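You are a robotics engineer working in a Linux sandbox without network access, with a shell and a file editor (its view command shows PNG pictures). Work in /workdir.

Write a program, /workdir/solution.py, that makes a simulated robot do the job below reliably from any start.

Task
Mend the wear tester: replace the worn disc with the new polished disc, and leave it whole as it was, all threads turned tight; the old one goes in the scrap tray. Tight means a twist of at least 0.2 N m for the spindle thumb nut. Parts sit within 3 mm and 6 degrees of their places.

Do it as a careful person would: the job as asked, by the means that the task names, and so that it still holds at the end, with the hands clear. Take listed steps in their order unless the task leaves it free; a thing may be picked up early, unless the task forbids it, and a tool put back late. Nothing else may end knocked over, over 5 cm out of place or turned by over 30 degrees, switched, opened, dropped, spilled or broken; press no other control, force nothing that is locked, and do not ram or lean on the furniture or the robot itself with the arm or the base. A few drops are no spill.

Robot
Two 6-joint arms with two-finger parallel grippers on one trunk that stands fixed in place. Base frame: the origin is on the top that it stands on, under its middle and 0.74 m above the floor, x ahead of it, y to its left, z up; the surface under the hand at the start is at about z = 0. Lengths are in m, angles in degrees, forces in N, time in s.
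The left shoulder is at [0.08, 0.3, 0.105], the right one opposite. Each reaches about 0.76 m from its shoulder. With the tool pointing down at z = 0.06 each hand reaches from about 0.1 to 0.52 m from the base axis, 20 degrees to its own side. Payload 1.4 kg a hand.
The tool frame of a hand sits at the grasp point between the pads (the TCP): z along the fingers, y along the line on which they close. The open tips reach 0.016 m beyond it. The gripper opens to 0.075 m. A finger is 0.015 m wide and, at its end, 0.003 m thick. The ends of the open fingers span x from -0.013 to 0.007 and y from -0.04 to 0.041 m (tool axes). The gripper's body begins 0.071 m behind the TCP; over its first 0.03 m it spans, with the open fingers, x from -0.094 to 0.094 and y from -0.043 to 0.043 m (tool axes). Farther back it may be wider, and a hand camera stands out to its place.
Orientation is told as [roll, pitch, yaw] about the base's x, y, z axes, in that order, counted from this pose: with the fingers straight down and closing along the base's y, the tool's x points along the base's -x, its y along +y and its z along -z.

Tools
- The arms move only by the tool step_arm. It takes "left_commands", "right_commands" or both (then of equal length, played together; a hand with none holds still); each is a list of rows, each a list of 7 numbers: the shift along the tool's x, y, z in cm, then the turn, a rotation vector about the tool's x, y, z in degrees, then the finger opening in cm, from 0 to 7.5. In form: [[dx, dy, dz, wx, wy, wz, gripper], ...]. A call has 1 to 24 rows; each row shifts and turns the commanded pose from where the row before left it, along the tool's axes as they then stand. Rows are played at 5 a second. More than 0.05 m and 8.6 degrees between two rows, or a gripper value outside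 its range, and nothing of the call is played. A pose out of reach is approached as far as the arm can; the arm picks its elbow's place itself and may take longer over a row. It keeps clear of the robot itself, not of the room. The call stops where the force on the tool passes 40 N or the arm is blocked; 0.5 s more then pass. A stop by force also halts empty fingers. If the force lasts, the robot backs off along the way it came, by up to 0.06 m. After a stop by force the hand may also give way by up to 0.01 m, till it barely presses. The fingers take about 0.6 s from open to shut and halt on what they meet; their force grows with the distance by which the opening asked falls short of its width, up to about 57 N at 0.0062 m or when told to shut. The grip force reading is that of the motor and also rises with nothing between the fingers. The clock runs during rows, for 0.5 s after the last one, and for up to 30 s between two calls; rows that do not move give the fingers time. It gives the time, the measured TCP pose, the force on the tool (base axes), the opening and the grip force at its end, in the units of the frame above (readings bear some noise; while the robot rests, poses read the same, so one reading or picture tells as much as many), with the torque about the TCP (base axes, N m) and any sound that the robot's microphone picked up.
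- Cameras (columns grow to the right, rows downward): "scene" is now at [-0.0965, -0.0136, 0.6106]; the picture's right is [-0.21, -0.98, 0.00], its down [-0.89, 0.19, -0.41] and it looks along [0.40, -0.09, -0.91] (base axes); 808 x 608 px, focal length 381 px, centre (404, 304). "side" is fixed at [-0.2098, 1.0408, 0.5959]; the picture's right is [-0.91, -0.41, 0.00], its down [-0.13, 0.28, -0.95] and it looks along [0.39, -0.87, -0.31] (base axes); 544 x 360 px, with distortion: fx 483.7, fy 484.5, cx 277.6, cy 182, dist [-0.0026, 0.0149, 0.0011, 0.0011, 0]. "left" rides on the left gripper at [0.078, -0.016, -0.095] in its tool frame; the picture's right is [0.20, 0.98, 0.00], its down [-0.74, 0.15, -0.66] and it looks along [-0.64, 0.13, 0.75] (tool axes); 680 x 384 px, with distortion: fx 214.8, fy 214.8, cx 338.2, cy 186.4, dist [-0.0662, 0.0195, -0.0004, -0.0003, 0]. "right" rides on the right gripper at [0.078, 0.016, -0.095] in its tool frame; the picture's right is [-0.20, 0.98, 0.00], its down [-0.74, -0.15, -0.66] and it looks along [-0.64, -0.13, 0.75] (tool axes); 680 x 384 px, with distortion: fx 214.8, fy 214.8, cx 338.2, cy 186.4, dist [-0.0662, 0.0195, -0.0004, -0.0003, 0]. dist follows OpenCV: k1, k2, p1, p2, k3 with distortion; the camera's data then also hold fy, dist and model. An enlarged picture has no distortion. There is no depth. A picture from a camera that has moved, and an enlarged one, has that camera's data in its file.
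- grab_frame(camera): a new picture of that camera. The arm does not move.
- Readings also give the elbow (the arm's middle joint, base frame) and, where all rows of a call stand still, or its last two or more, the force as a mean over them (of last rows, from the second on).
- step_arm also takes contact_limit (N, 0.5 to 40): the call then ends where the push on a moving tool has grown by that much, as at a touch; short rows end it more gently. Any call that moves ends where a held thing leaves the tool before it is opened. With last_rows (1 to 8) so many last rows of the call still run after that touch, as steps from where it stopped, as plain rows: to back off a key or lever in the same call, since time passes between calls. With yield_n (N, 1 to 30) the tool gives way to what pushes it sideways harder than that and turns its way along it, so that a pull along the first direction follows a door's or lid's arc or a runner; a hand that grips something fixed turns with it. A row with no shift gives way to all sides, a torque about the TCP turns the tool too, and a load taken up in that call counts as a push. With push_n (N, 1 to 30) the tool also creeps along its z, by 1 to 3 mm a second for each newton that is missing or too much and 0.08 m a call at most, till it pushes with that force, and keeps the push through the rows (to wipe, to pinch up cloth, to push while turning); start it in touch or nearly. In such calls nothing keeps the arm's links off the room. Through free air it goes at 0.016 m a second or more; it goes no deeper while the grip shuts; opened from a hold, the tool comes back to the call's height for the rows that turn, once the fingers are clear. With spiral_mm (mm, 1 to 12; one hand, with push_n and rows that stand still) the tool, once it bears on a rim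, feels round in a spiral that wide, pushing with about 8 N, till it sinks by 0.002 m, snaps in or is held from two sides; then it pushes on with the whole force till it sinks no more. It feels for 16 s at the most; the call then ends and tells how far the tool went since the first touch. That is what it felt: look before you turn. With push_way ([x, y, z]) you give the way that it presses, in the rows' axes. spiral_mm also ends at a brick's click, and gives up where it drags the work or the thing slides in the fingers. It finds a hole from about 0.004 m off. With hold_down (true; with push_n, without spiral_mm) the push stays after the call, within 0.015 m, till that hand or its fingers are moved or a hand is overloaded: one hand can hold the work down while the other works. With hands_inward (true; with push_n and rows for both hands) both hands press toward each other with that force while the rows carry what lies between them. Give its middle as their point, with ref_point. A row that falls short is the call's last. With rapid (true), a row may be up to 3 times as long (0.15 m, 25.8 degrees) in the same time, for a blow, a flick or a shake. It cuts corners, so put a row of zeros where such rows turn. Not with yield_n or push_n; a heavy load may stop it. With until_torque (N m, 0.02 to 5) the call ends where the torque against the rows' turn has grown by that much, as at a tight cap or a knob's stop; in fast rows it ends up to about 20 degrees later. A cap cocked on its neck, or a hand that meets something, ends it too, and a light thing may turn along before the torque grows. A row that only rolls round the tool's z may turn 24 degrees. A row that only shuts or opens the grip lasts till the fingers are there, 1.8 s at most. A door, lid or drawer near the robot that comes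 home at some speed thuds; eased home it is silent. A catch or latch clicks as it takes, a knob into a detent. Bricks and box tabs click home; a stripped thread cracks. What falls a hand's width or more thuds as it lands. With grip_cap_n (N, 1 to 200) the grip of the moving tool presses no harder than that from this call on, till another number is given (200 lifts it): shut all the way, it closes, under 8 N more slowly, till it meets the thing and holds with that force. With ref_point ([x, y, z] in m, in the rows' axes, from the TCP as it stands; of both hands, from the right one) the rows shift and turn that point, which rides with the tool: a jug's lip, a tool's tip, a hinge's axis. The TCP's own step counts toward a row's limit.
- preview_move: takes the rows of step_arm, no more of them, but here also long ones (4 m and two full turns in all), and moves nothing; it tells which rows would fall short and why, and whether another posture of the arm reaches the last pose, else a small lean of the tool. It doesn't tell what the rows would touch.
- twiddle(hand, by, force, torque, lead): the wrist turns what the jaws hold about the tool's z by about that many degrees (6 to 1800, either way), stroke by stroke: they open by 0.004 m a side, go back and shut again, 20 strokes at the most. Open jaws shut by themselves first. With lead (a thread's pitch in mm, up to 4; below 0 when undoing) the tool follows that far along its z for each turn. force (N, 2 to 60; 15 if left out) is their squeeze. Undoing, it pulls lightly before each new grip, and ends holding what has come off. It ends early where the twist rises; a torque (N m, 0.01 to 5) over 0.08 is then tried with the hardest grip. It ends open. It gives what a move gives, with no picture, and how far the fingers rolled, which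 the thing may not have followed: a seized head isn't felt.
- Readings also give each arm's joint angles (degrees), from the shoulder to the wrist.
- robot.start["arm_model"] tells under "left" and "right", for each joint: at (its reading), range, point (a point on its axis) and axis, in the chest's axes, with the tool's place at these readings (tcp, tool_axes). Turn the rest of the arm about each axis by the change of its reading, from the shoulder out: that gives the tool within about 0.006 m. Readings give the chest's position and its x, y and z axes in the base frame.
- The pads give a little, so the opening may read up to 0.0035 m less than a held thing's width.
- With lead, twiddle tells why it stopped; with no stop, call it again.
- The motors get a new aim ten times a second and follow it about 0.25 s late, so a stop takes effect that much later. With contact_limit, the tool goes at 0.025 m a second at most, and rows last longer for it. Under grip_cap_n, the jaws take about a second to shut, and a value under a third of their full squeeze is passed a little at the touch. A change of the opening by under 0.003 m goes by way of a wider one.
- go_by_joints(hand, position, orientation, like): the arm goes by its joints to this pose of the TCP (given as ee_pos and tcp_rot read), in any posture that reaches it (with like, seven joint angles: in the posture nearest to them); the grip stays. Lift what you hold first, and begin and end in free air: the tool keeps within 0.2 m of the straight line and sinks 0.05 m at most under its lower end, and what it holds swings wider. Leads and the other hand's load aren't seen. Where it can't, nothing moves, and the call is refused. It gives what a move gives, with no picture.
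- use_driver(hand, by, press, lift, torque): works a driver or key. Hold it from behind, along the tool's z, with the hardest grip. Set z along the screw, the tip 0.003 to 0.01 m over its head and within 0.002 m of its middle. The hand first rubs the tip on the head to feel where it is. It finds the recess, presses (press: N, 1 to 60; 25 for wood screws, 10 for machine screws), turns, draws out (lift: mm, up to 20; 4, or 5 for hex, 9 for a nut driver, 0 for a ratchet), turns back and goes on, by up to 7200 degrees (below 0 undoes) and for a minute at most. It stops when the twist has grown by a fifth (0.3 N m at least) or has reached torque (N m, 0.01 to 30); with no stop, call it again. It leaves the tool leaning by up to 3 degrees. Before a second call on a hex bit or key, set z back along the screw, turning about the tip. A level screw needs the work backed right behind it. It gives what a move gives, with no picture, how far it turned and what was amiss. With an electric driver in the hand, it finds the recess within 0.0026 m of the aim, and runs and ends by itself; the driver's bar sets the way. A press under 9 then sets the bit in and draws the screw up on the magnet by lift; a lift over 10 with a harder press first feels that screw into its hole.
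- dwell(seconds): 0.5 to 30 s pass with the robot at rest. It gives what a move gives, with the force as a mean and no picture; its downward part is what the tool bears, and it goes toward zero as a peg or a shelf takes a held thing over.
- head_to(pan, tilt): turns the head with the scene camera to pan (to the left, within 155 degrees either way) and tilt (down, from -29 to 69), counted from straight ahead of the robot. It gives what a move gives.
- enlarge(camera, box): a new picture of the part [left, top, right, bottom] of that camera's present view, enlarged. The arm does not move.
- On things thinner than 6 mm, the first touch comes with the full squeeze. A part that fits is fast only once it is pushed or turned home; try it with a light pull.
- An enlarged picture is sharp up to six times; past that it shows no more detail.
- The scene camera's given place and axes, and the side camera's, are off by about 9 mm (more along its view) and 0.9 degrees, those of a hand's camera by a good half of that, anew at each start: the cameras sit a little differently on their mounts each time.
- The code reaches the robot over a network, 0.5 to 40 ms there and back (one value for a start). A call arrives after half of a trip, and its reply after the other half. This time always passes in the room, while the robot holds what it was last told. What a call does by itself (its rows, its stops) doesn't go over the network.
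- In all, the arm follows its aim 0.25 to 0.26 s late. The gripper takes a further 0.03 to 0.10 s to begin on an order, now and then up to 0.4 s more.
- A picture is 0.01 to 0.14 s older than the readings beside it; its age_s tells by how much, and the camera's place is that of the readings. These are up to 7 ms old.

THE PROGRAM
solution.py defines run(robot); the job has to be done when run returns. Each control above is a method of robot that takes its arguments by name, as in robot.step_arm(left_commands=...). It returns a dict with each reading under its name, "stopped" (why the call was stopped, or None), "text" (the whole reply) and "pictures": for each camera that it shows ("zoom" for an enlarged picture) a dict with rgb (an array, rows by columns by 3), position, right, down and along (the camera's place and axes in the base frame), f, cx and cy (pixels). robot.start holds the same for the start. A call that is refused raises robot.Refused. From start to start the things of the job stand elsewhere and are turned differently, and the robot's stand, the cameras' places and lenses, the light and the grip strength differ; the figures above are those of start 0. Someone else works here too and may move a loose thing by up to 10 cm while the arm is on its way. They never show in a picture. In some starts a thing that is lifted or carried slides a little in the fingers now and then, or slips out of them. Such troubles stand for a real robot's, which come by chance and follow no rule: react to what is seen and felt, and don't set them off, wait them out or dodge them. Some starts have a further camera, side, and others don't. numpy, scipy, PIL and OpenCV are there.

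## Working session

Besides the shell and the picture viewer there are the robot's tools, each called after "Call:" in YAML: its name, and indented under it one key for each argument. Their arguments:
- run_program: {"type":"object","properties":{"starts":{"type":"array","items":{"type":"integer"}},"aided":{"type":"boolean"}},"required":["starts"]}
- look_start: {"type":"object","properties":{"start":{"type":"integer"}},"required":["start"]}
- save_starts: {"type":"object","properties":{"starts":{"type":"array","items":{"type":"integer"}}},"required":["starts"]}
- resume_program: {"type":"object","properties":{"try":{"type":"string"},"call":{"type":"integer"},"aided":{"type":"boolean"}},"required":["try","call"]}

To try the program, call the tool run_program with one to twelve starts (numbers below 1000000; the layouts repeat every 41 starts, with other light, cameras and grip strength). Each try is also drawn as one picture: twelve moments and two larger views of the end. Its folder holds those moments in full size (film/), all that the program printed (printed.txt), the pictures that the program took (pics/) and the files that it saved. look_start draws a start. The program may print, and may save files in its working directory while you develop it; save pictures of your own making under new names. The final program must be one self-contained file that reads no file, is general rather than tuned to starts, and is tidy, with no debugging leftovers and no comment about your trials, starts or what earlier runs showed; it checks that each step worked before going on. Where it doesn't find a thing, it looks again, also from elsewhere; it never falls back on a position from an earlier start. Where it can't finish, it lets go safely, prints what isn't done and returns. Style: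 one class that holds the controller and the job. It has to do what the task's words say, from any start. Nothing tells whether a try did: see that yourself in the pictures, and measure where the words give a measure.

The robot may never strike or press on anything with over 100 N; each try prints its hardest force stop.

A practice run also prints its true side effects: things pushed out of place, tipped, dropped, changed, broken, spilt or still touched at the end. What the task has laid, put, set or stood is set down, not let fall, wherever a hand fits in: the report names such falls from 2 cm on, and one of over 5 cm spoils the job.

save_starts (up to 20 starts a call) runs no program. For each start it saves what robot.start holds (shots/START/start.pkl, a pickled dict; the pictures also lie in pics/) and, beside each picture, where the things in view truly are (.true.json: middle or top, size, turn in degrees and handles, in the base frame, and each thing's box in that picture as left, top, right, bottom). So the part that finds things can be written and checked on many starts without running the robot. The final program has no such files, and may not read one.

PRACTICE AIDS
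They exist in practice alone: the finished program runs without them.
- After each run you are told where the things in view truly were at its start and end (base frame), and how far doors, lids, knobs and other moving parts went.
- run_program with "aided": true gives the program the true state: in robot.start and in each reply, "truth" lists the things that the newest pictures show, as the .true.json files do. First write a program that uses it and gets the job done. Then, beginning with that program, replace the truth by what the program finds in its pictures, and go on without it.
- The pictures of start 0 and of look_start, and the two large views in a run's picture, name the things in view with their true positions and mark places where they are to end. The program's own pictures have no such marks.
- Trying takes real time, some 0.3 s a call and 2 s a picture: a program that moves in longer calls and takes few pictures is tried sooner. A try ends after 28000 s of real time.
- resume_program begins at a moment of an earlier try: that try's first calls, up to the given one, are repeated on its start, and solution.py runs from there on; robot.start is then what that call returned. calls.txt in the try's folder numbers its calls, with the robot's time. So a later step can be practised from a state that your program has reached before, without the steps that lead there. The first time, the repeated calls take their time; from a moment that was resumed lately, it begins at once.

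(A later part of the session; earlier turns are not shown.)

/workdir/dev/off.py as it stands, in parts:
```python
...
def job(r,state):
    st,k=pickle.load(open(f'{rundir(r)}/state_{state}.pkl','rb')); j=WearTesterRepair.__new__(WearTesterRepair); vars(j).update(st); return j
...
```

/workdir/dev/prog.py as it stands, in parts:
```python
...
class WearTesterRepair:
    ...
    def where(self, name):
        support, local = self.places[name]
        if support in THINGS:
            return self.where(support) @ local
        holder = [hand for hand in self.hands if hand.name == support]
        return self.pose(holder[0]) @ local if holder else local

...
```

```bash
cd /workdir/dev; sed -n 760,1100p p7_job.py
```

```text
        if free:
            self.look_at(hand, name)
            self.descend(hand, self.where(name) @ plan.grasp, 1.2 * MM)
            self.grip(hand, name, plan.width)
            held = centred(THINGS[name], inv(self.pose(hand)) @ self.where(name), inv(plan.grasp))
        if threaded and not (free and self.comes_up(hand, self.nut_level())):
            self.unscrew(hand, self.where(name) @ plan.grasp)
            held = inv(plan.grasp)
        rise = 0.03 if self.astray(name) else engagement(name, support) + 0.008
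        if name == 'bridge' == self.places['pin'][0] and tilt_of(self.where(name)) > 45:
            self.forget('pin')  # head down, it slides out
            rise = 0.07
        self.assign(name, hand.name, held)
        hand.holds = name
        if support == 'bridge':
            self.forget('bridge')
            self.move(hand, [plan.swing @ self.pose(hand)], 3 * MM)
        clear = shift(*plan.out * rise) @ self.pose(hand)
        away = self.reachable(hand, shift(*plan.out * (0.018 + self.extent(name)[0])) @ clear)
        self.move(hand, [clear, away], 6 * MM)
        self.look_at_load(hand)

    def touch_down(self, hand, goal):
        """Lowers the load until it no longer follows, then eases off; gives its height over the goal."""
        high = self.pose(hand)[2, 3] - goal[2, 3]
        for _ in range(8):
            before, aim = high, max(high - PRESS, min(high, 0) - PRESS / 2)
            self.move(hand, [raised(goal, aim)], 4 * MM)
            high = self.pose(hand)[2, 3] - goal[2, 3]
            if before - high < 2 * MM or (high < 2.5 * MM and high - aim > 5 * MM):
                break
        self.move(hand, [raised(goal, high - 2 * MM)], rest=0)
        return high

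    def release(self, hand, name, support, local):
        """Opens the fingers and takes them up past the part; a tool that leans far first draws back."""
        hand.holds = None
        self.assign(name, support, local)
        self.set_fingers(hand, hand.width + 2 * FINGER_ROOM)
        T = self.pose(hand) @ shift(z=-0.025 * (tilt_of(self.pose(hand)) < 144))
        top = corners_of([(THINGS[name].solids, self.where(name))])[:, 2].max()
        rise = max(top + self.extent(name)[1] - THINGS[name].height + 0.02 - carry(T, FINGERTIP)[2], 0)
        self.move(hand, [self.reachable(hand, raised(T, share * rise)) for share in np.linspace(0, 1, 4)], 0.012)

    def set_down(self, hand):
        name, part = hand.holds, THINGS[hand.holds]
        self.survey()
        down = resting_grip(part, self.places[name][1])
        if down is None:
            self.let_go(hand)
            self.lose(name, 'sat too badly in the fingers')
        self.misses = 0
        goal = self.parking(hand, name, down)
        margin = self.extent(name)[0] + (0.04 if down.tilt else 0.012)
        self.hover(hand, raised(goal, margin + 0.028))
        self.descend(hand, self.reachable(hand, raised(goal, margin)), tries=1)
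        high = self.touch_down(hand, raised(goal, max(-lowest(finger_solids(hand.gap), goal), 0)))
        if high < 0.02:
            self.learn_pose(hand, raised(self.pose(hand), -high))
        T = tipped(part, self.where(name), down.rest)
        self.release(hand, name, 'table', settled(part, raised(T, -lowest(part.solids, T)), [TABLE]))
        if down.tilt or high > 0.02 or not self.look_at(hand, name, 0.012):
            T = self.examine(name)
            if T is None:
                self.lose(name)
            self.enter(name, T)

    def let_go(self, hand):
        """Lowers the load onto whatever is under it, and leaves it there."""
        name = hand.holds
        self.touch_down(hand, raised(self.pose(hand), -lowest(THINGS[name].solids, self.where(name))))
        self.release(hand, name, 'table', self.where(name))

    def put_on(self, hand, target):
        name = hand.holds
        depth = engagement(name, target)
        T = self.stance_on(hand, name, target, inv(self.places[name][1]))[1]
        local = inv(self.where(target)) @ T @ self.places[name][1]
        play = 9 * MM * (self.misses > 0) if target == 'tray' else 1.2 * MM * (self.misses > 1)
        aside = turn(z=137 * self.misses)[:3, 0] * play

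        def goal(height=0.0):
            return self.where(target) @ shift(*aside + height * UP) @ local @ inv(self.places[name][1])

        hover = depth + 0.028 + self.extent(name)[0] / 2
        if target == 'pin' and not self.pin_known:
            self.hover_over(hand, target, goal(hover) @ shift(-0.025))
            self.check_seat(hand, 'pin')
        self.hover_over(hand, target, goal(hover))
        self.look_at_load(hand)
        self.descend(hand, self.reachable(hand, goal(depth + 0.012)), tries=1)
        self.misses += 1
        if name == 'nut':
            self.screw(hand, goal(THREAD))
        else:
            self.look_at(hand, target)
            self.descend(hand, goal(depth + 0.003), height_counts=False)
            self.pin_known = False
            if self.touch_down(hand, goal()) > (10 if target == 'tray' else 3) * MM:
                raise RuntimeError(f'the {name} did not go home')
        self.misses = 0
        self.release(hand, name, target, local)
        if name != 'nut':
            self.look_at(hand, target)
            self.check_seat(hand, name)

    # ------------------------------------------------------------ the thumb nut

    def rehearse(self, hand, T, way):
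        """Rolls the tool from the pose T about the spindle, from end to end of the wrist's range, in the way
        that loosens (1) or tightens (-1). Gives this stroke with the aims that keep the tool on its course."""
        def rolled(spin):
            axis = self.where('tester')
            return self.reachable(hand, axis @ turn(z=spin - polar(hand.arm, T)[5]) @ inv(axis) @ T, 5.5, 6.5)

        free = [spin for spin in range(-120, 121, 5) if self.room(hand, rolled(spin)) > 5.5]
        if len(free) < 10:
            raise RuntimeError('the nut is out of reach')
        spins = np.linspace(min(free), max(free), 5)[::way]
        midway, stances, aims = rolled(spins[2]), [rolled(spin) for spin in spins], []
        for stance in stances:
            hand.trim = difference(hand.aim, hand.read)
            self.move(hand, [midway] * (not aims) + [stance], 0.06, rapid=True)
            self.look_at(hand, 'tester')
            aims.append(nudged(hand.aim, difference(stance, self.pose(hand))))
        return NS(first=stances[0], angle=spins[-1] - spins[0], aims=aims)

    def roll(self, hand, aims):
        if not self.follow(hand, aims, 0.06, rapid=True):
            raise RuntimeError(f'the {hand.name} wrist was stopped')

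    def roll_back(self, hand, stroke, height):
        """Returns to the stroke's beginning and brings the whole stroke over the spindle at this height."""
        self.roll(hand, stroke.aims[-2::-1])
        if not self.look_at(hand, 'tester'):
            self.lose('tester')
        miss = difference(at(stroke.first, (*stroke.first[:2, 3], height)), self.pose(hand))
        stroke.aims = [nudged(aim, miss) for aim in stroke.aims]
        self.follow(hand, stroke.aims[:1], rest=0)

    def nut_level(self):
        """The tool's height when it grips the nut."""
        return self.where('nut')[2, 3] + THINGS['nut'].tips + FINGERTIP[2]

    def nut_turned(self, angle):
        self.nut_rise = np.clip(self.nut_rise + PITCH * angle / 360, 0, THREAD)
        self.places['nut'] = ('tester', raised(seat('nut', 'tester'), self.nut_rise))
        self.tight = False

    def take_nut(self, hand, stroke):
        self.set_fingers(hand, NUT_OPENING)
        self.roll_back(hand, stroke, self.nut_level())
        self.grip(hand, 'nut', THINGS['nut'].width)

    def comes_up(self, hand, level):
        """Tries the nut with a light pull; if it comes up from this level, it stays up."""
        aim, before = hand.aim, hand.read[2, 3]
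        self.follow(hand, [raised(aim, 13 * MM)], 5 * MM)
        if hand.read[2, 3] - before > 3 * MM:
            self.look_at(hand, 'tester')
            if self.pose(hand)[2, 3] - level > 3 * MM:
                return True
        self.follow(hand, [aim], rest=0)
        return False

    def unscrew(self, hand, T):
        """Turns the nut off, stroke by stroke, and ends holding it."""
        self.set_fingers(hand, NUT_OPENING)
        stroke = self.rehearse(hand, T, 1)
        for _ in range(int(1.7 * THREAD / PITCH * 360 / stroke.angle)):
            self.take_nut(hand, stroke)
            self.roll(hand, stroke.aims[1:])
            self.nut_turned(stroke.angle)
            if self.nut_rise > THREAD - 2 * PITCH and self.comes_up(hand, self.nut_level()):
                self.nut_rise = THREAD
                return
        raise RuntimeError('the nut does not come off')

    def screw(self, hand, T):
        """Starts the held nut on the thread, which it meets with the tool at T, runs it down and tightens it."""
        stroke = self.rehearse(hand, raised(T, 9 * MM), -1)
        self.roll_back(hand, stroke, stroke.first[2, 3])
        self.descend(hand, raised(stroke.first, -6 * MM))
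        self.move(hand, [raised(stroke.first, -18 * MM)], 3 * MM)
        self.follow(hand, [raised(aim, -16 * MM) for aim in stroke.aims[1:]], 0.03)
        stroke.aims = [raised(aim, -10 * MM) for aim in stroke.aims]
        self.follow(hand, stroke.aims[-1:], rest=0)
        if self.comes_up(hand, T[2, 3]):
            raise RuntimeError('the nut did not catch the thread')
        hand.holds = None
        self.nut_turned(stroke.angle)
        self.tighten(hand, stroke)

    def tighten(self, hand, stroke):
        """Runs the nut down; near its seat in short steps, until the twist is great enough."""
        for _ in range(int(1.7 * THREAD / PITCH * 360 / -stroke.angle)):
            self.take_nut(hand, stroke)
            self.nut_turned(stroke.angle)
            if self.nut_rise > PITCH / 3:
                self.roll(hand, stroke.aims[1:])
                continue
            for A, B in zip(stroke.aims, stroke.aims[1:]):
                for share in (0.25, 0.5, 0.75, 1.0):
                    self.roll(hand, [blend(A, B, share)])
                    if hand.twist > TIGHT:
                        self.nut_rise, self.tight = 0.0, True
                        return
        raise RuntimeError('the nut does not get tight')

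    def retighten(self, plan):
        self.approach('nut', plan)
        self.tighten(plan.hand, self.rehearse(plan.hand, self.where('nut') @ plan.grasp, -1))
        self.release(plan.hand, 'nut', 'tester', seat('nut', 'tester'))

    # ------------------------------------------------------------ the whole job

    def is_at(self, name, target):
        support, local = self.places[name]
        if support != target or target == 'table':
            return support == target and (name == 'pin' or not self.astray(name))
        return self.tight if name == 'nut' else (local - seat(name, target))[2, 3] < 3 * MM

    def transfer(self, name, target):
        """Brings a part from wherever it is now to the target; one that lies awkwardly is first stood on the table."""
        for turns in range(8):
            self.find_lost()
            if self.is_at(name, target):
                return
            if target == 'pin':
                self.transfer('pin', 'bridge')
            if name == 'bridge' == self.places['pin'][0] and 45 < tilt_of(self.where(name)) < 105:
                if self.plan_rescue('pin').merit > -10 * (1 + turns):
                    self.transfer('pin', 'table')
                    continue
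            self.free_hands(name)
            hand = next((hand for hand in self.hands if hand.holds == name), None)
            if hand is None:
                plan = self.plan(name, target)
                if plan.merit < -35:
                    raise RuntimeError(f'the {name} is out of reach')
                hand = plan.hand
                self.make_way(hand)
                if name == 'nut' and self.places[name][0] == target and self.nut_rise < THREAD:
                    self.retighten(plan)
                    continue
                self.pick(name, plan)
            self.make_way(hand)
            if target != 'table' and self.can_fit(hand, target):
                self.put_on(hand, target)
            else:
                self.set_down(hand)
        raise RuntimeError(f'the {name} cannot be taken in the right way')

    def free_hands(self, but=None):
        for hand in self.hands:
            if hand.holds not in (None, but):
                self.set_down(hand)

    def can_fit(self, hand, target):
        """Whether the held part sits in the fingers so that it can go on the target."""
        name, held = hand.holds, self.places[hand.holds][1]
        if 180 - tilt_of(held) > {'nut': 6, 'pin': MOST_LEAN + 5}.get(name, TABLE_LEAN):
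            return False
        if hand is self.left and target != 'tray':
            return False
        return self.misses % 5 < 4 and self.stance_on(hand, name, target, inv(held))[0] > -5

    def stand_aside(self, hand):
        if polar(hand.arm, hand.read)[0] * hand.side < 30:
            self.look_out(hand, 50 * hand.side)

    def make_way(self, hand):
        """Takes the other arm out of this one's way, and makes this one ready."""
        self.stand_aside(self.other(hand))
        self.introduce(hand)

    def back_off(self):
        """After a setback: lifts the hand from among the things or, where that can't be, swings it to its own side."""
        hand = self.active
        if not hand.holds:
            self.set_fingers(hand, max(hand.gap + 2 * FINGER_ROOM, NUT_OPENING))
        lifted = [raised(self.pose(hand), rise) for rise in (0.015, 0.03, 0.045)]
        if not self.drive(hand, [self.reachable(hand, T) for T in lifted if T[2, 3] < 0.22]):
            q = polar(hand.arm, self.pose(hand))
            aside = from_polar(hand.arm, q + (6 * hand.side, np.clip(0.27 - q[1], -0.03, 0.03), 0, 0, 0, 0))
            if self.clearance(hand, aside, self.cloud(hand), self.obstacles(hand))[0] > 0:
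                self.drive(hand, [self.reachable(hand, aside)])

    def find_lost(self):
        for name in THINGS:
            if self.places[name][0] == 'lost':
                self.find(name)

    def persist(self, action, *arguments):
        for attempt in range(8):
            try:
                if attempt:
                    self.back_off()
                return action(*arguments)
            except (RuntimeError, self.robot.Refused) as setback:
                print('Setback:', setback)
        raise RuntimeError('too many setbacks')

    def prepare(self):
        self.first_pictures = [self.survey()]
        self.find_lost()
        self.make_way(self.right)
        self.first_pictures.append(self.survey())

    def withdraw(self):
        """Sets down whatever is held and takes the hands clear."""
        for hand in (hand for hand in self.hands if hand.holds):
            try:
                self.set_down(hand)
            except RuntimeError:
                if hand.holds:
                    self.let_go(hand)
        for hand in self.active, self.other(self.active):
            self.look_out(hand, 50 * hand.side)

    def run(self):
        remaining = list(STEPS)
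        try:
            self.persist(self.prepare)
            while remaining:
                self.persist(self.transfer, *remaining[0])
                remaining.pop(0)
        except (RuntimeError, LookupError) as reason:
            print(f'Not done ({reason}):', '; '.join(f'{name} to {target}' for name, target in remaining))
        try:
            self.persist(self.withdraw)
        except RuntimeError:
            print('The hands could not be taken clear.')


def run(robot):
    WearTesterRepair(robot).run()
```

```bash
cd /workdir/dev; cat hook.py; cat t50.py; cat ed.py; cat off.py; cat ev.sh
```

```text
# ================================================================ DEV HOOK (not in the final program)
import pickle as _pk, time as _tm, traceback as _tb, sys as _sys


class _Spy:
    def __init__(s, r): s._r = r; s.n = 0; s.start = r.start; s.Refused = r.Refused; s.truth = {t['name']: t for t in r.start.get('truth', [])}; s.last = r.start; s.t = 0
    def __getattr__(s, k):
        f = getattr(s._r, k)
        def g(**kw):
            rep = f(**kw); s.n += 1
            for t in rep.get('truth', []): s.truth[t['name']] = t
            if 'time_s' in rep: s.t = rep['time_s']
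            if 'right_ee_pos' in rep: s.last = rep
            ex = {a: b for a, b in rep.items() if not a.startswith(('left_', 'right_', 'chest', 'head', 'time', 'text', 'truth', 'pictures', 'stopped', 'right joints', 'left joints'))}
            if k in ('step_arm', 'twiddle', 'dwell') and (rep.get('stopped') or ex or k != 'step_arm'):
                h = kw.get('hand') or ('left' if 'left_commands' in kw else 'right')
                _log(f"  #{s.n} {k} {({a: b for a, b in kw.items() if 'commands' not in a})} STOP {rep.get('stopped')} {ex} F{rep[h + '_force']} M{rep[h + '_ft_torque']} gap {rep[h + '_finger_gap']}")
            return rep
        return g


_lines = []
_TN = {'tester': 'wear tester base', 'worn disc': 'worn disc', 'new disc': 'polished disc', 'washer': 'clamp washer', 'nut': 'spindle thumb nut', 'bridge': 'pin bridge', 'pin': 'wear pin', 'weight': 'pin weight', 'tray': 'scrap tray', 'stand': 'disc stand'}
def _log(t): _lines.append(t)
def _pv(h, T): return np.round(polar(h.arm, T) * (1, 1e3, 1e3, 1, 1, 1)).astype(int)
def _v(d): return '[%s|%s]' % (' '.join('%.1f' % x for x in np.asarray(d[:3]) * 1e3), ' '.join('%.1f' % x for x in np.asarray(d[3:]) / DEG))


class Dev(WearTesterRepair):
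    fits = []; target = None
    def names(s, bodies):
        out = []
        for solids, T in bodies:
            n = [k for k, t in THINGS.items() if t.solids is solids]
            out.append((n[0] if n else 'TABLE' if solids is TABLE[0] else [h.gap for h in s.hands if solids[0] is finger_solids(h.gap)[0]][0], T))
        return out
    def picture(s, camera, box=None):
        p = super().picture(camera, box); s.picno = (s.robot.n, camera if box is None else 'zoom', camera); return p
    def fit(s, view, bodies, others, pivot, sigma, search, spacing, restarts=0):
        f = super().fit(view, bodies, others, pivot, sigma, search, spacing, restarts); who = _sys._getframe(1).f_code.co_name.replace('within', 'look_at')
        b = s.names(bodies)
        s.fits.append(dict(pic=s.picno, who=who, pose=view.pose, bodies=b, others=s.names(others), pivot=pivot, sigma=sigma, search=search, spacing=spacing, motion=f.motion, share=f.share, count=f.count, reads={h.name: h.read for h in s.hands}, truth=dict(s.robot.truth)))
        _log(f'  #{s.picno[0]} fit{len(s.fits) - 1} {who} {[n for n, _ in b if isinstance(n, str)][-2:]} d{_v(f.d)} share {f.share:.2f} n {f.count} merit {f.merit:.2f} ev {f.evidence:.0f}')
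        return f
    def descend(s, hand, goal, *a, **k):
        n = s.robot.n; m = super().descend(hand, goal, *a, **k)
        _log(f"  #{s.robot.n} descend z {goal[2, 3] * 1e3:.1f} calls {s.robot.n - n} miss{_v(m)} trim{_v(hand.trim)} F{s.robot.last[hand.name + '_force']}"); return m
    def touch_down(s, hand, goal, *a):
        h = super().touch_down(hand, goal, *a); _log(f'  #{s.robot.n} touch high {h * 1e3:.1f} off{_v(difference(s.pose(hand), goal))}'); return h
    def set_fingers(s, hand, o):
        super().set_fingers(hand, o); _log(f"  #{s.robot.n} fingers {o * 1e3:.0f} gap {hand.gap * 1e3:.1f} force {s.robot.last[hand.name + '_grasp_force']} F{s.robot.last[hand.name + '_force']}")
    def travel(s, hand, goal):
        t = _tm.process_time(); super().travel(hand, goal); _log(f'  #{s.robot.n} travel {hand.name} {np.round(polar(hand.arm, goal) * (1, 1e3, 1e3, 1, 1, 1)).astype(int)} cpu {_tm.process_time() - t:.1f} {s.gapnote}')
    def move(s, hand, goals, pace=8 * MM, **o):
        if pace == 0.03:
            c, b = s.cloud(hand), s.obstacles(hand); g = np.array([s.clearance(hand, T, c, b)[:2] for T in goals]) * 1e3
            s.gapnote = f'gaps {g.min(0).round()} from {np.round(np.array(s.clearance(hand, s.pose(hand), c, b)[:2]) * 1e3)} to {g[-1].round()} n {len(goals)}'
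            _log('  way ' + s.gapnote) if g[:, 0].min() < 15 else 0
        return super().move(hand, goals, pace, **o)
    def look_at(s, hand, name, search=0.006, cover=()):
        r = super().look_at(hand, name, search, cover); tr = s.robot.truth
        if hand.holds and search < 0.01 and s.root(name) == 'tester' and _TN[hand.holds] in tr:
            B = s.where('tester'); b = tr[_TN['tester']]; TB = shift(*b['centre']) @ turn(z=b['yaw']) @ shift(-.010, .00515, -.0545)
            t = carry(inv(TB), tr[_TN[hand.holds]]['centre']); m = carry(inv(B) @ s.where(hand.holds), [0, 0, THINGS[hand.holds].height / 2])
            _log(f"    load est-true {np.round((m - t) * 1e3, 1)} tilt {tilt_of(s.where(hand.holds)):.1f}/{tr[_TN[hand.holds]]['tilt']}".replace('    ', '  ~'))
        return r
    def plan_rescue(s, name):
        return super().plan_rescue(name)
    def plan(s, name, target):
        t = _tm.process_time(); p = super().plan(name, target)
        if _sys._getframe(1).f_code.co_name == 'transfer':
            if p.merit < -1e3: _log('  plan none'); return p
            d = resting_grip(THINGS[name], inv(p.grasp))
            _log(f'  plan merit {p.merit:.1f} {p.hand.name} {_pv(p.hand, s.where(name) @ p.grasp)} w {p.width * 1e3:.0f} down {d.tilt}->{d.rest} cpu {_tm.process_time() - t:.1f}')
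        return p
    def parking(s, hand, name, down):
        t = _tm.process_time(); g = super().parking(hand, name, down); _log(f'  parking {_pv(hand, g)} {down.tilt}->{down.rest} cpu {_tm.process_time() - t:.1f}'); return g
    def cmp(s, name):
        t = s.robot.truth.get(_TN[name], {}); T = s.where(name)
        return f"{name} {s.places[name][0]} mid {np.round(middle(THINGS[name], T), 3)} tilt {tilt_of(T):.0f} yaw {yaw_of(T):.0f} | truth {t.get('centre')} tilt {t.get('tilt')} yaw {t.get('yaw')}"
    def examine(s, name):
        _log(f'  #{s.robot.n} examine {s.cmp(name)}'); r = super().examine(name); _log(f'  #{s.robot.n} examined ' + ('None' if r is None else f'mid {np.round(middle(THINGS[name], r), 3)} tilt {tilt_of(r):.0f} yaw {yaw_of(r):.0f} | ' + s.cmp(name).split('|')[1])); return r
    def identify(s, name, view, guesses, *a, **kw):
        n = len(_lines); k = len(s.fits); t = _tm.process_time(); r = super().identify(name, view, guesses, *a, **kw)
        L = sorted(zip(_lines[n:], s.fits[k:]), key=lambda l: -float(l[0].split()[-1])); del _lines[n:]
        for l, f in L[:3]: _log(l + ' tilt %.0f z %.0f' % (tilt_of(f['motion'] @ f['bodies'][0][1]), 1e3 * lowest(THINGS[name].solids, f['motion'] @ f['bodies'][0][1])))
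        if len(guesses) > 1: _log(f'  identify {len(guesses)} guesses cpu {_tm.process_time() - t:.1f}')
        return r
    def follow(s, hand, aims, pace=8 * MM, rest=1, **o):
        key = hand.holds, s.target
        if hand.holds and aims and DROPS.get(key) is not None and _sys._getframe(4).f_code.co_name in ('pick', 'travel'):
            DROPS[key] -= np.sum(np.linalg.norm(np.diff([hand.aim[:3, 3]] + [a[:3, 3] for a in aims], axis=0), axis=1))
            if DROPS[key] < 0:
                left = DROPS.pop(key); pts = [hand.aim] + list(aims); k = len(pts) - 1
                while True:
                    d = np.linalg.norm(pts[k][:3, 3] - pts[k - 1][:3, 3])
                    if d + left >= 0: break
                    left += d; k -= 1
                super().follow(hand, pts[1:k] + [blend(pts[k - 1], pts[k], (d + left) / d)], pace, 0)
                _log(f'!! TEST DROP {key} #{s.robot.n}'); s.play(hand, [[0.] * 6 + [min(hand.gap * 100 + 1.2, 7.5)]] * 4 + [[0.] * 7] * 4); s.check_hold(hand)
        return super().follow(hand, aims, pace, rest, **o)
    def prepare(s):
        if not (RESUME and s.first_pictures): super().prepare()
    def back_off(s):
        _log(f'!! back off #{s.robot.n}')
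        try: super().back_off()
        except RuntimeError as e: _log(f'!! #{s.robot.n} {e}'); raise
    def find(s, name):
        try: super().find(name)
        finally:
            _log(f"  #{s.robot.n} found {s.cmp(name)}")
    def roll(s, hand, aims):
        super().roll(hand, aims)
        if len(aims) == 1: _log(f'  #{s.robot.n} twist {hand.twist}')
    def roll_back(s, hand, stroke, height):
        a = stroke.aims[0]; super().roll_back(hand, stroke, height); _log(f'  #{s.robot.n} back miss{_v(difference(stroke.aims[0], a))}')
    def comes_up(s, hand, level):
        z = hand.read[2, 3]; r = super().comes_up(hand, level); _log(f'  #{s.robot.n} pull {r} {(hand.read[2, 3] - z) * 1e3:.1f}'); return r
    def transfer(s, name, target):
        if name == 'pin' and s.is_at(name, target): return
        if name != 'pin' and STEPS.index((name, target)) < s.skip: return
        if name != 'pin': s.stepno = STEPS.index((name, target))
        _log(f'== {name} -> {target} #{s.robot.n} t={s.robot.t}')
        _pk.dump(({k: v for k, v in vars(s).items() if k != 'robot'}, STEPS.index((name, target)) if name != 'pin' else s.stepno), open(f'state_{s.robot.n}.pkl', 'wb'))
        if (name, target) == STOP_AT: raise SystemExit
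        s.target = target if name != 'pin' else s.target
        try: return super().transfer(name, target)
        except RuntimeError as e: _log(f'!! #{s.robot.n} {e}'); raise


RESUME, STOP_AT, DROPS, PLAN = None, None, {}, {}
def _layout(robot):
    import json
    c = [t['centre'] for t in robot.start.get('truth', []) if t['name'] == 'wear tester base']
    L = json.load(open('/workdir/dev/layouts.json'))
    return int(min(L, key=lambda k: np.linalg.norm(np.subtract(L[k], c[0])))) if c else None


def run(robot):
    spy = _Spy(robot); k = 0
    global STOP_AT
    if PLAN:
        p = dict(PLAN.get(_layout(robot), {})); last = p.pop('stop', None); DROPS.clear(); DROPS.update({STEPS[k]: v * MM for k, v in p.items()})
        STOP_AT = STEPS[last] if last else None
    if RESUME:
        job = Dev.__new__(Dev); st, k = _pk.load(open(RESUME, 'rb')); vars(job).update(st); job.robot = spy; job.note(robot.start); spy.n = int(RESUME.split('_')[-1][:-4])
    else: job = Dev(spy)
    Dev.fits = []; del _lines[:]
    job.skip = k
    try: job.run()
    except SystemExit: pass
    except Exception: _log(_tb.format_exc()[-900:]); print(_tb.format_exc().splitlines()[-1])
    open('log.txt', 'w').write('\n'.join(_lines) + '\n'); _pk.dump(job.fits, open('fits.pkl', 'wb'))
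    print('calls', spy.n, 't', spy.t, 'cpu %.0f' % _tm.process_time())
import re,glob,os,numpy as np,collections
out=collections.defaultdict(list)
for d in sorted(glob.glob('/workdir/runs/02[2-9]_*')+glob.glob('/workdir/runs/03*')):
    try: L=open(d+'/log.txt').read().split('\n')
    except Exception: continue
    seen=set()
    for i,l in enumerate(L):
        m=re.match(r'  #(\d+) examined mid \[(.*?)\] tilt (\d+).*truth (\[.*?\]) tilt (\d+)',l)
        if not m: continue
        fl=[re.search(r"identify \['(.*?)'\].*share (\S+) n (\d+).* ev (\S+) tilt (\d+)",x) for x in L[i-5:i] if x.startswith('  #%s fit'%m[1])]
        fl=[x for x in fl if x]
        if not fl: continue
        b=min(fl,key=lambda x:(abs(int(x[5])-int(m[3]))>12,-float(x[4])))
        err=np.linalg.norm(np.array(m[2].split(),float)-eval(m[4])); key=(b[1],err<0.045,m[4])
        if key in seen: continue
        seen.add(key); out[b[1],err<0.045].append((float(b[2]),int(b[3]),int(float(b[4]))))
for k in sorted(out): print(k,len(out[k]),' '.join('%.2f/%d/%d'%x for x in sorted(out[k],key=lambda x:x[2])[:14]))
import re
class Ed:
    def __init__(s,f): s.f='/workdir/dev/'+f; s.s=open(s.f).read()
    def swap(s,name,new):
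        a=s.s.index('    def '+name+'('); m=re.search(r'\n    (def |# ----)|\n\ndef ',s.s[a+5:]); b=a+5+m.start()+1
        s.s=s.s[:a]+(new.strip('\n')+'\n\n' if new else '')+s.s[b:]; return s.w()
    def fn(s,name,new):
        a=s.s.index('\ndef '+name+'(')+1; m=re.search(r'\n\n\n',s.s[a:]); b=a+m.start()+3 if m else len(s.s)
        s.s=s.s[:a]+(new.strip('\n')+('\n\n\n' if m else '\n') if new else '')+s.s[b:]; return s.w()
    def rep(s,a,b):
        assert s.s.count(a)==1,(s.s.count(a),a); s.s=s.s.replace(a,b); return s.w()
    def w(s): open(s.f,'w').write(s.s); return s
# offline: a job from a saved state, wide pictures by call number
from sf import *
import re as _re
def job(r,state):
    st,k=pickle.load(open(f'{rundir(r)}/state_{state}.pkl','rb')); j=WearTesterRepair.__new__(WearTesterRepair); vars(j).update(st); return j
def calls(r,a,b):
    for l in open(rundir(r)+'/calls.txt'):
        if a<=int(l.split()[0])<=b: print(l.strip()[:110])
def sceneview(j,r,call):
    v=make_view(loadpic(picfile(r,call))); v.pose=j.scene_error@v.pose; return v
#!/bin/bash
# ev.sh run fromregex [n] : main events
grep -A9000 -E "$2" ../runs/$1/log.txt | grep -v "STOP None" | grep -E '^== pin|!! #|found|examined|plan|STOP|fingers 0|parking|touch|Error' | uniq -f2 | sed -E 's/ cpu [0-9.]+//; s/ +/ /g; s/\(right hand\).*limit//' | cut -c1-${W:-140} | head -${3:-30}
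```

```bash
cd /workdir/dev; timeout 500 python3 t50.py 2>&1 | tail -90; ls ../runs | tail -30
```

```text
('bridge', np.False_) 2 0.47/79/14 0.58/68/16
('bridge', np.True_) 59 0.75/66/19 0.98/56/24 0.71/121/36 0.81/129/43 0.88/144/44 0.87/135/44 0.94/128/46 0.61/156/47 0.92/152/49 0.79/157/50 0.78/146/51 0.79/139/51 0.87/180/52 0.93/158/53
('new disc', np.False_) 2 0.88/91/34 0.72/181/43
('new disc', np.True_) 1 0.89/220/92
('nut', np.True_) 6 0.84/121/14 0.90/122/14 0.82/131/17 0.83/113/20 0.92/133/21 0.92/164/29
('pin', np.False_) 3 0.56/75/7 0.67/87/21 0.68/101/21
('pin', np.True_) 13 0.48/107/13 0.56/130/17 0.58/138/18 0.55/108/19 0.60/146/21 0.66/134/27 0.72/174/30 0.84/118/32 0.68/158/37 0.80/171/39 0.86/170/50 0.90/177/51 0.92/234/70
('washer', np.True_) 5 0.75/108/23 0.81/114/33 0.83/119/38 0.80/115/39 0.85/123/40
('weight', np.True_) 4 0.76/134/43 0.92/168/65 0.90/188/71 0.92/166/77
('worn disc', np.True_) 4 0.63/107/1 0.83/134/27 0.73/176/36 0.65/161/66
033_start203
033_start205
033_start206
033_start207
033_start208
033_start209
033_start210
033_start211
033_start212
033_start213
034_start0
034_start11
034_start13
034_start151
034_start203
034_start205
034_start34
034_start54
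035_start214
035_start215
035_start216
035_start217
035_start218
035_start220
035_start221
035_start222
035_start223
035_start224
035_start244
035_start246
```

```bash
cd /workdir/dev; rm -f m.png; cat > t51.py <<'E'
from off import *
import sys
r='035_start222'
j=job(r,350)
t=j.table
img=np.where(t[...,None]>0,(60,160,60),np.where(t[...,None]<0,(200,40,40),(90,90,90))).astype(np.uint8)[::-1,::-1]
img=cv2.resize(img,None,fx=1.5,fy=1.5,interpolation=cv2.INTER_NEAREST)
a,b=[cv2.resize(p.astype(np.uint8),(540,406)) for p in j.first_pictures]
top=np.hstack([a,b]); pad=np.zeros((img.shape[0],top.shape[1]-img.shape[1],3),np.uint8)
cv2.imwrite('m.png',np.vstack([top,np.hstack([img,pad])])[...,::-1])
E
python3 t51.py; W=170 ./ev.sh 035_start222 "== bridge -> tester" 40
```

```text
 plan merit 10.3 right [-90 277 18 -5 0 1] w 28 down 0->0
 #345 fingers 0 gap 27.8 force 55.8 F[1.1, 0.8, 2.5]
 #348 step_arm {} STOP stopped in row 13 (right hand): the held thing left the tool; the commanded pose is now the measured one {} F[-0.8, 3.3, -4.1] M[-0.01, -0.05, 0.05
!! #348 the bridge slipped out of the fingers
 #362 examined None
 #366 examined mid [ 0.528 -0.598 0.021] tilt 135 yaw -80 | truth None tilt None yaw None
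 #366 found bridge table mid [ 0.528 -0.598 0.021] tilt 135 yaw -80 | truth None tilt None yaw None
 #498 found pin lost mid [ 0.151 -0.536 0.237] tilt 12 yaw 116 | truth None tilt None yaw None
```

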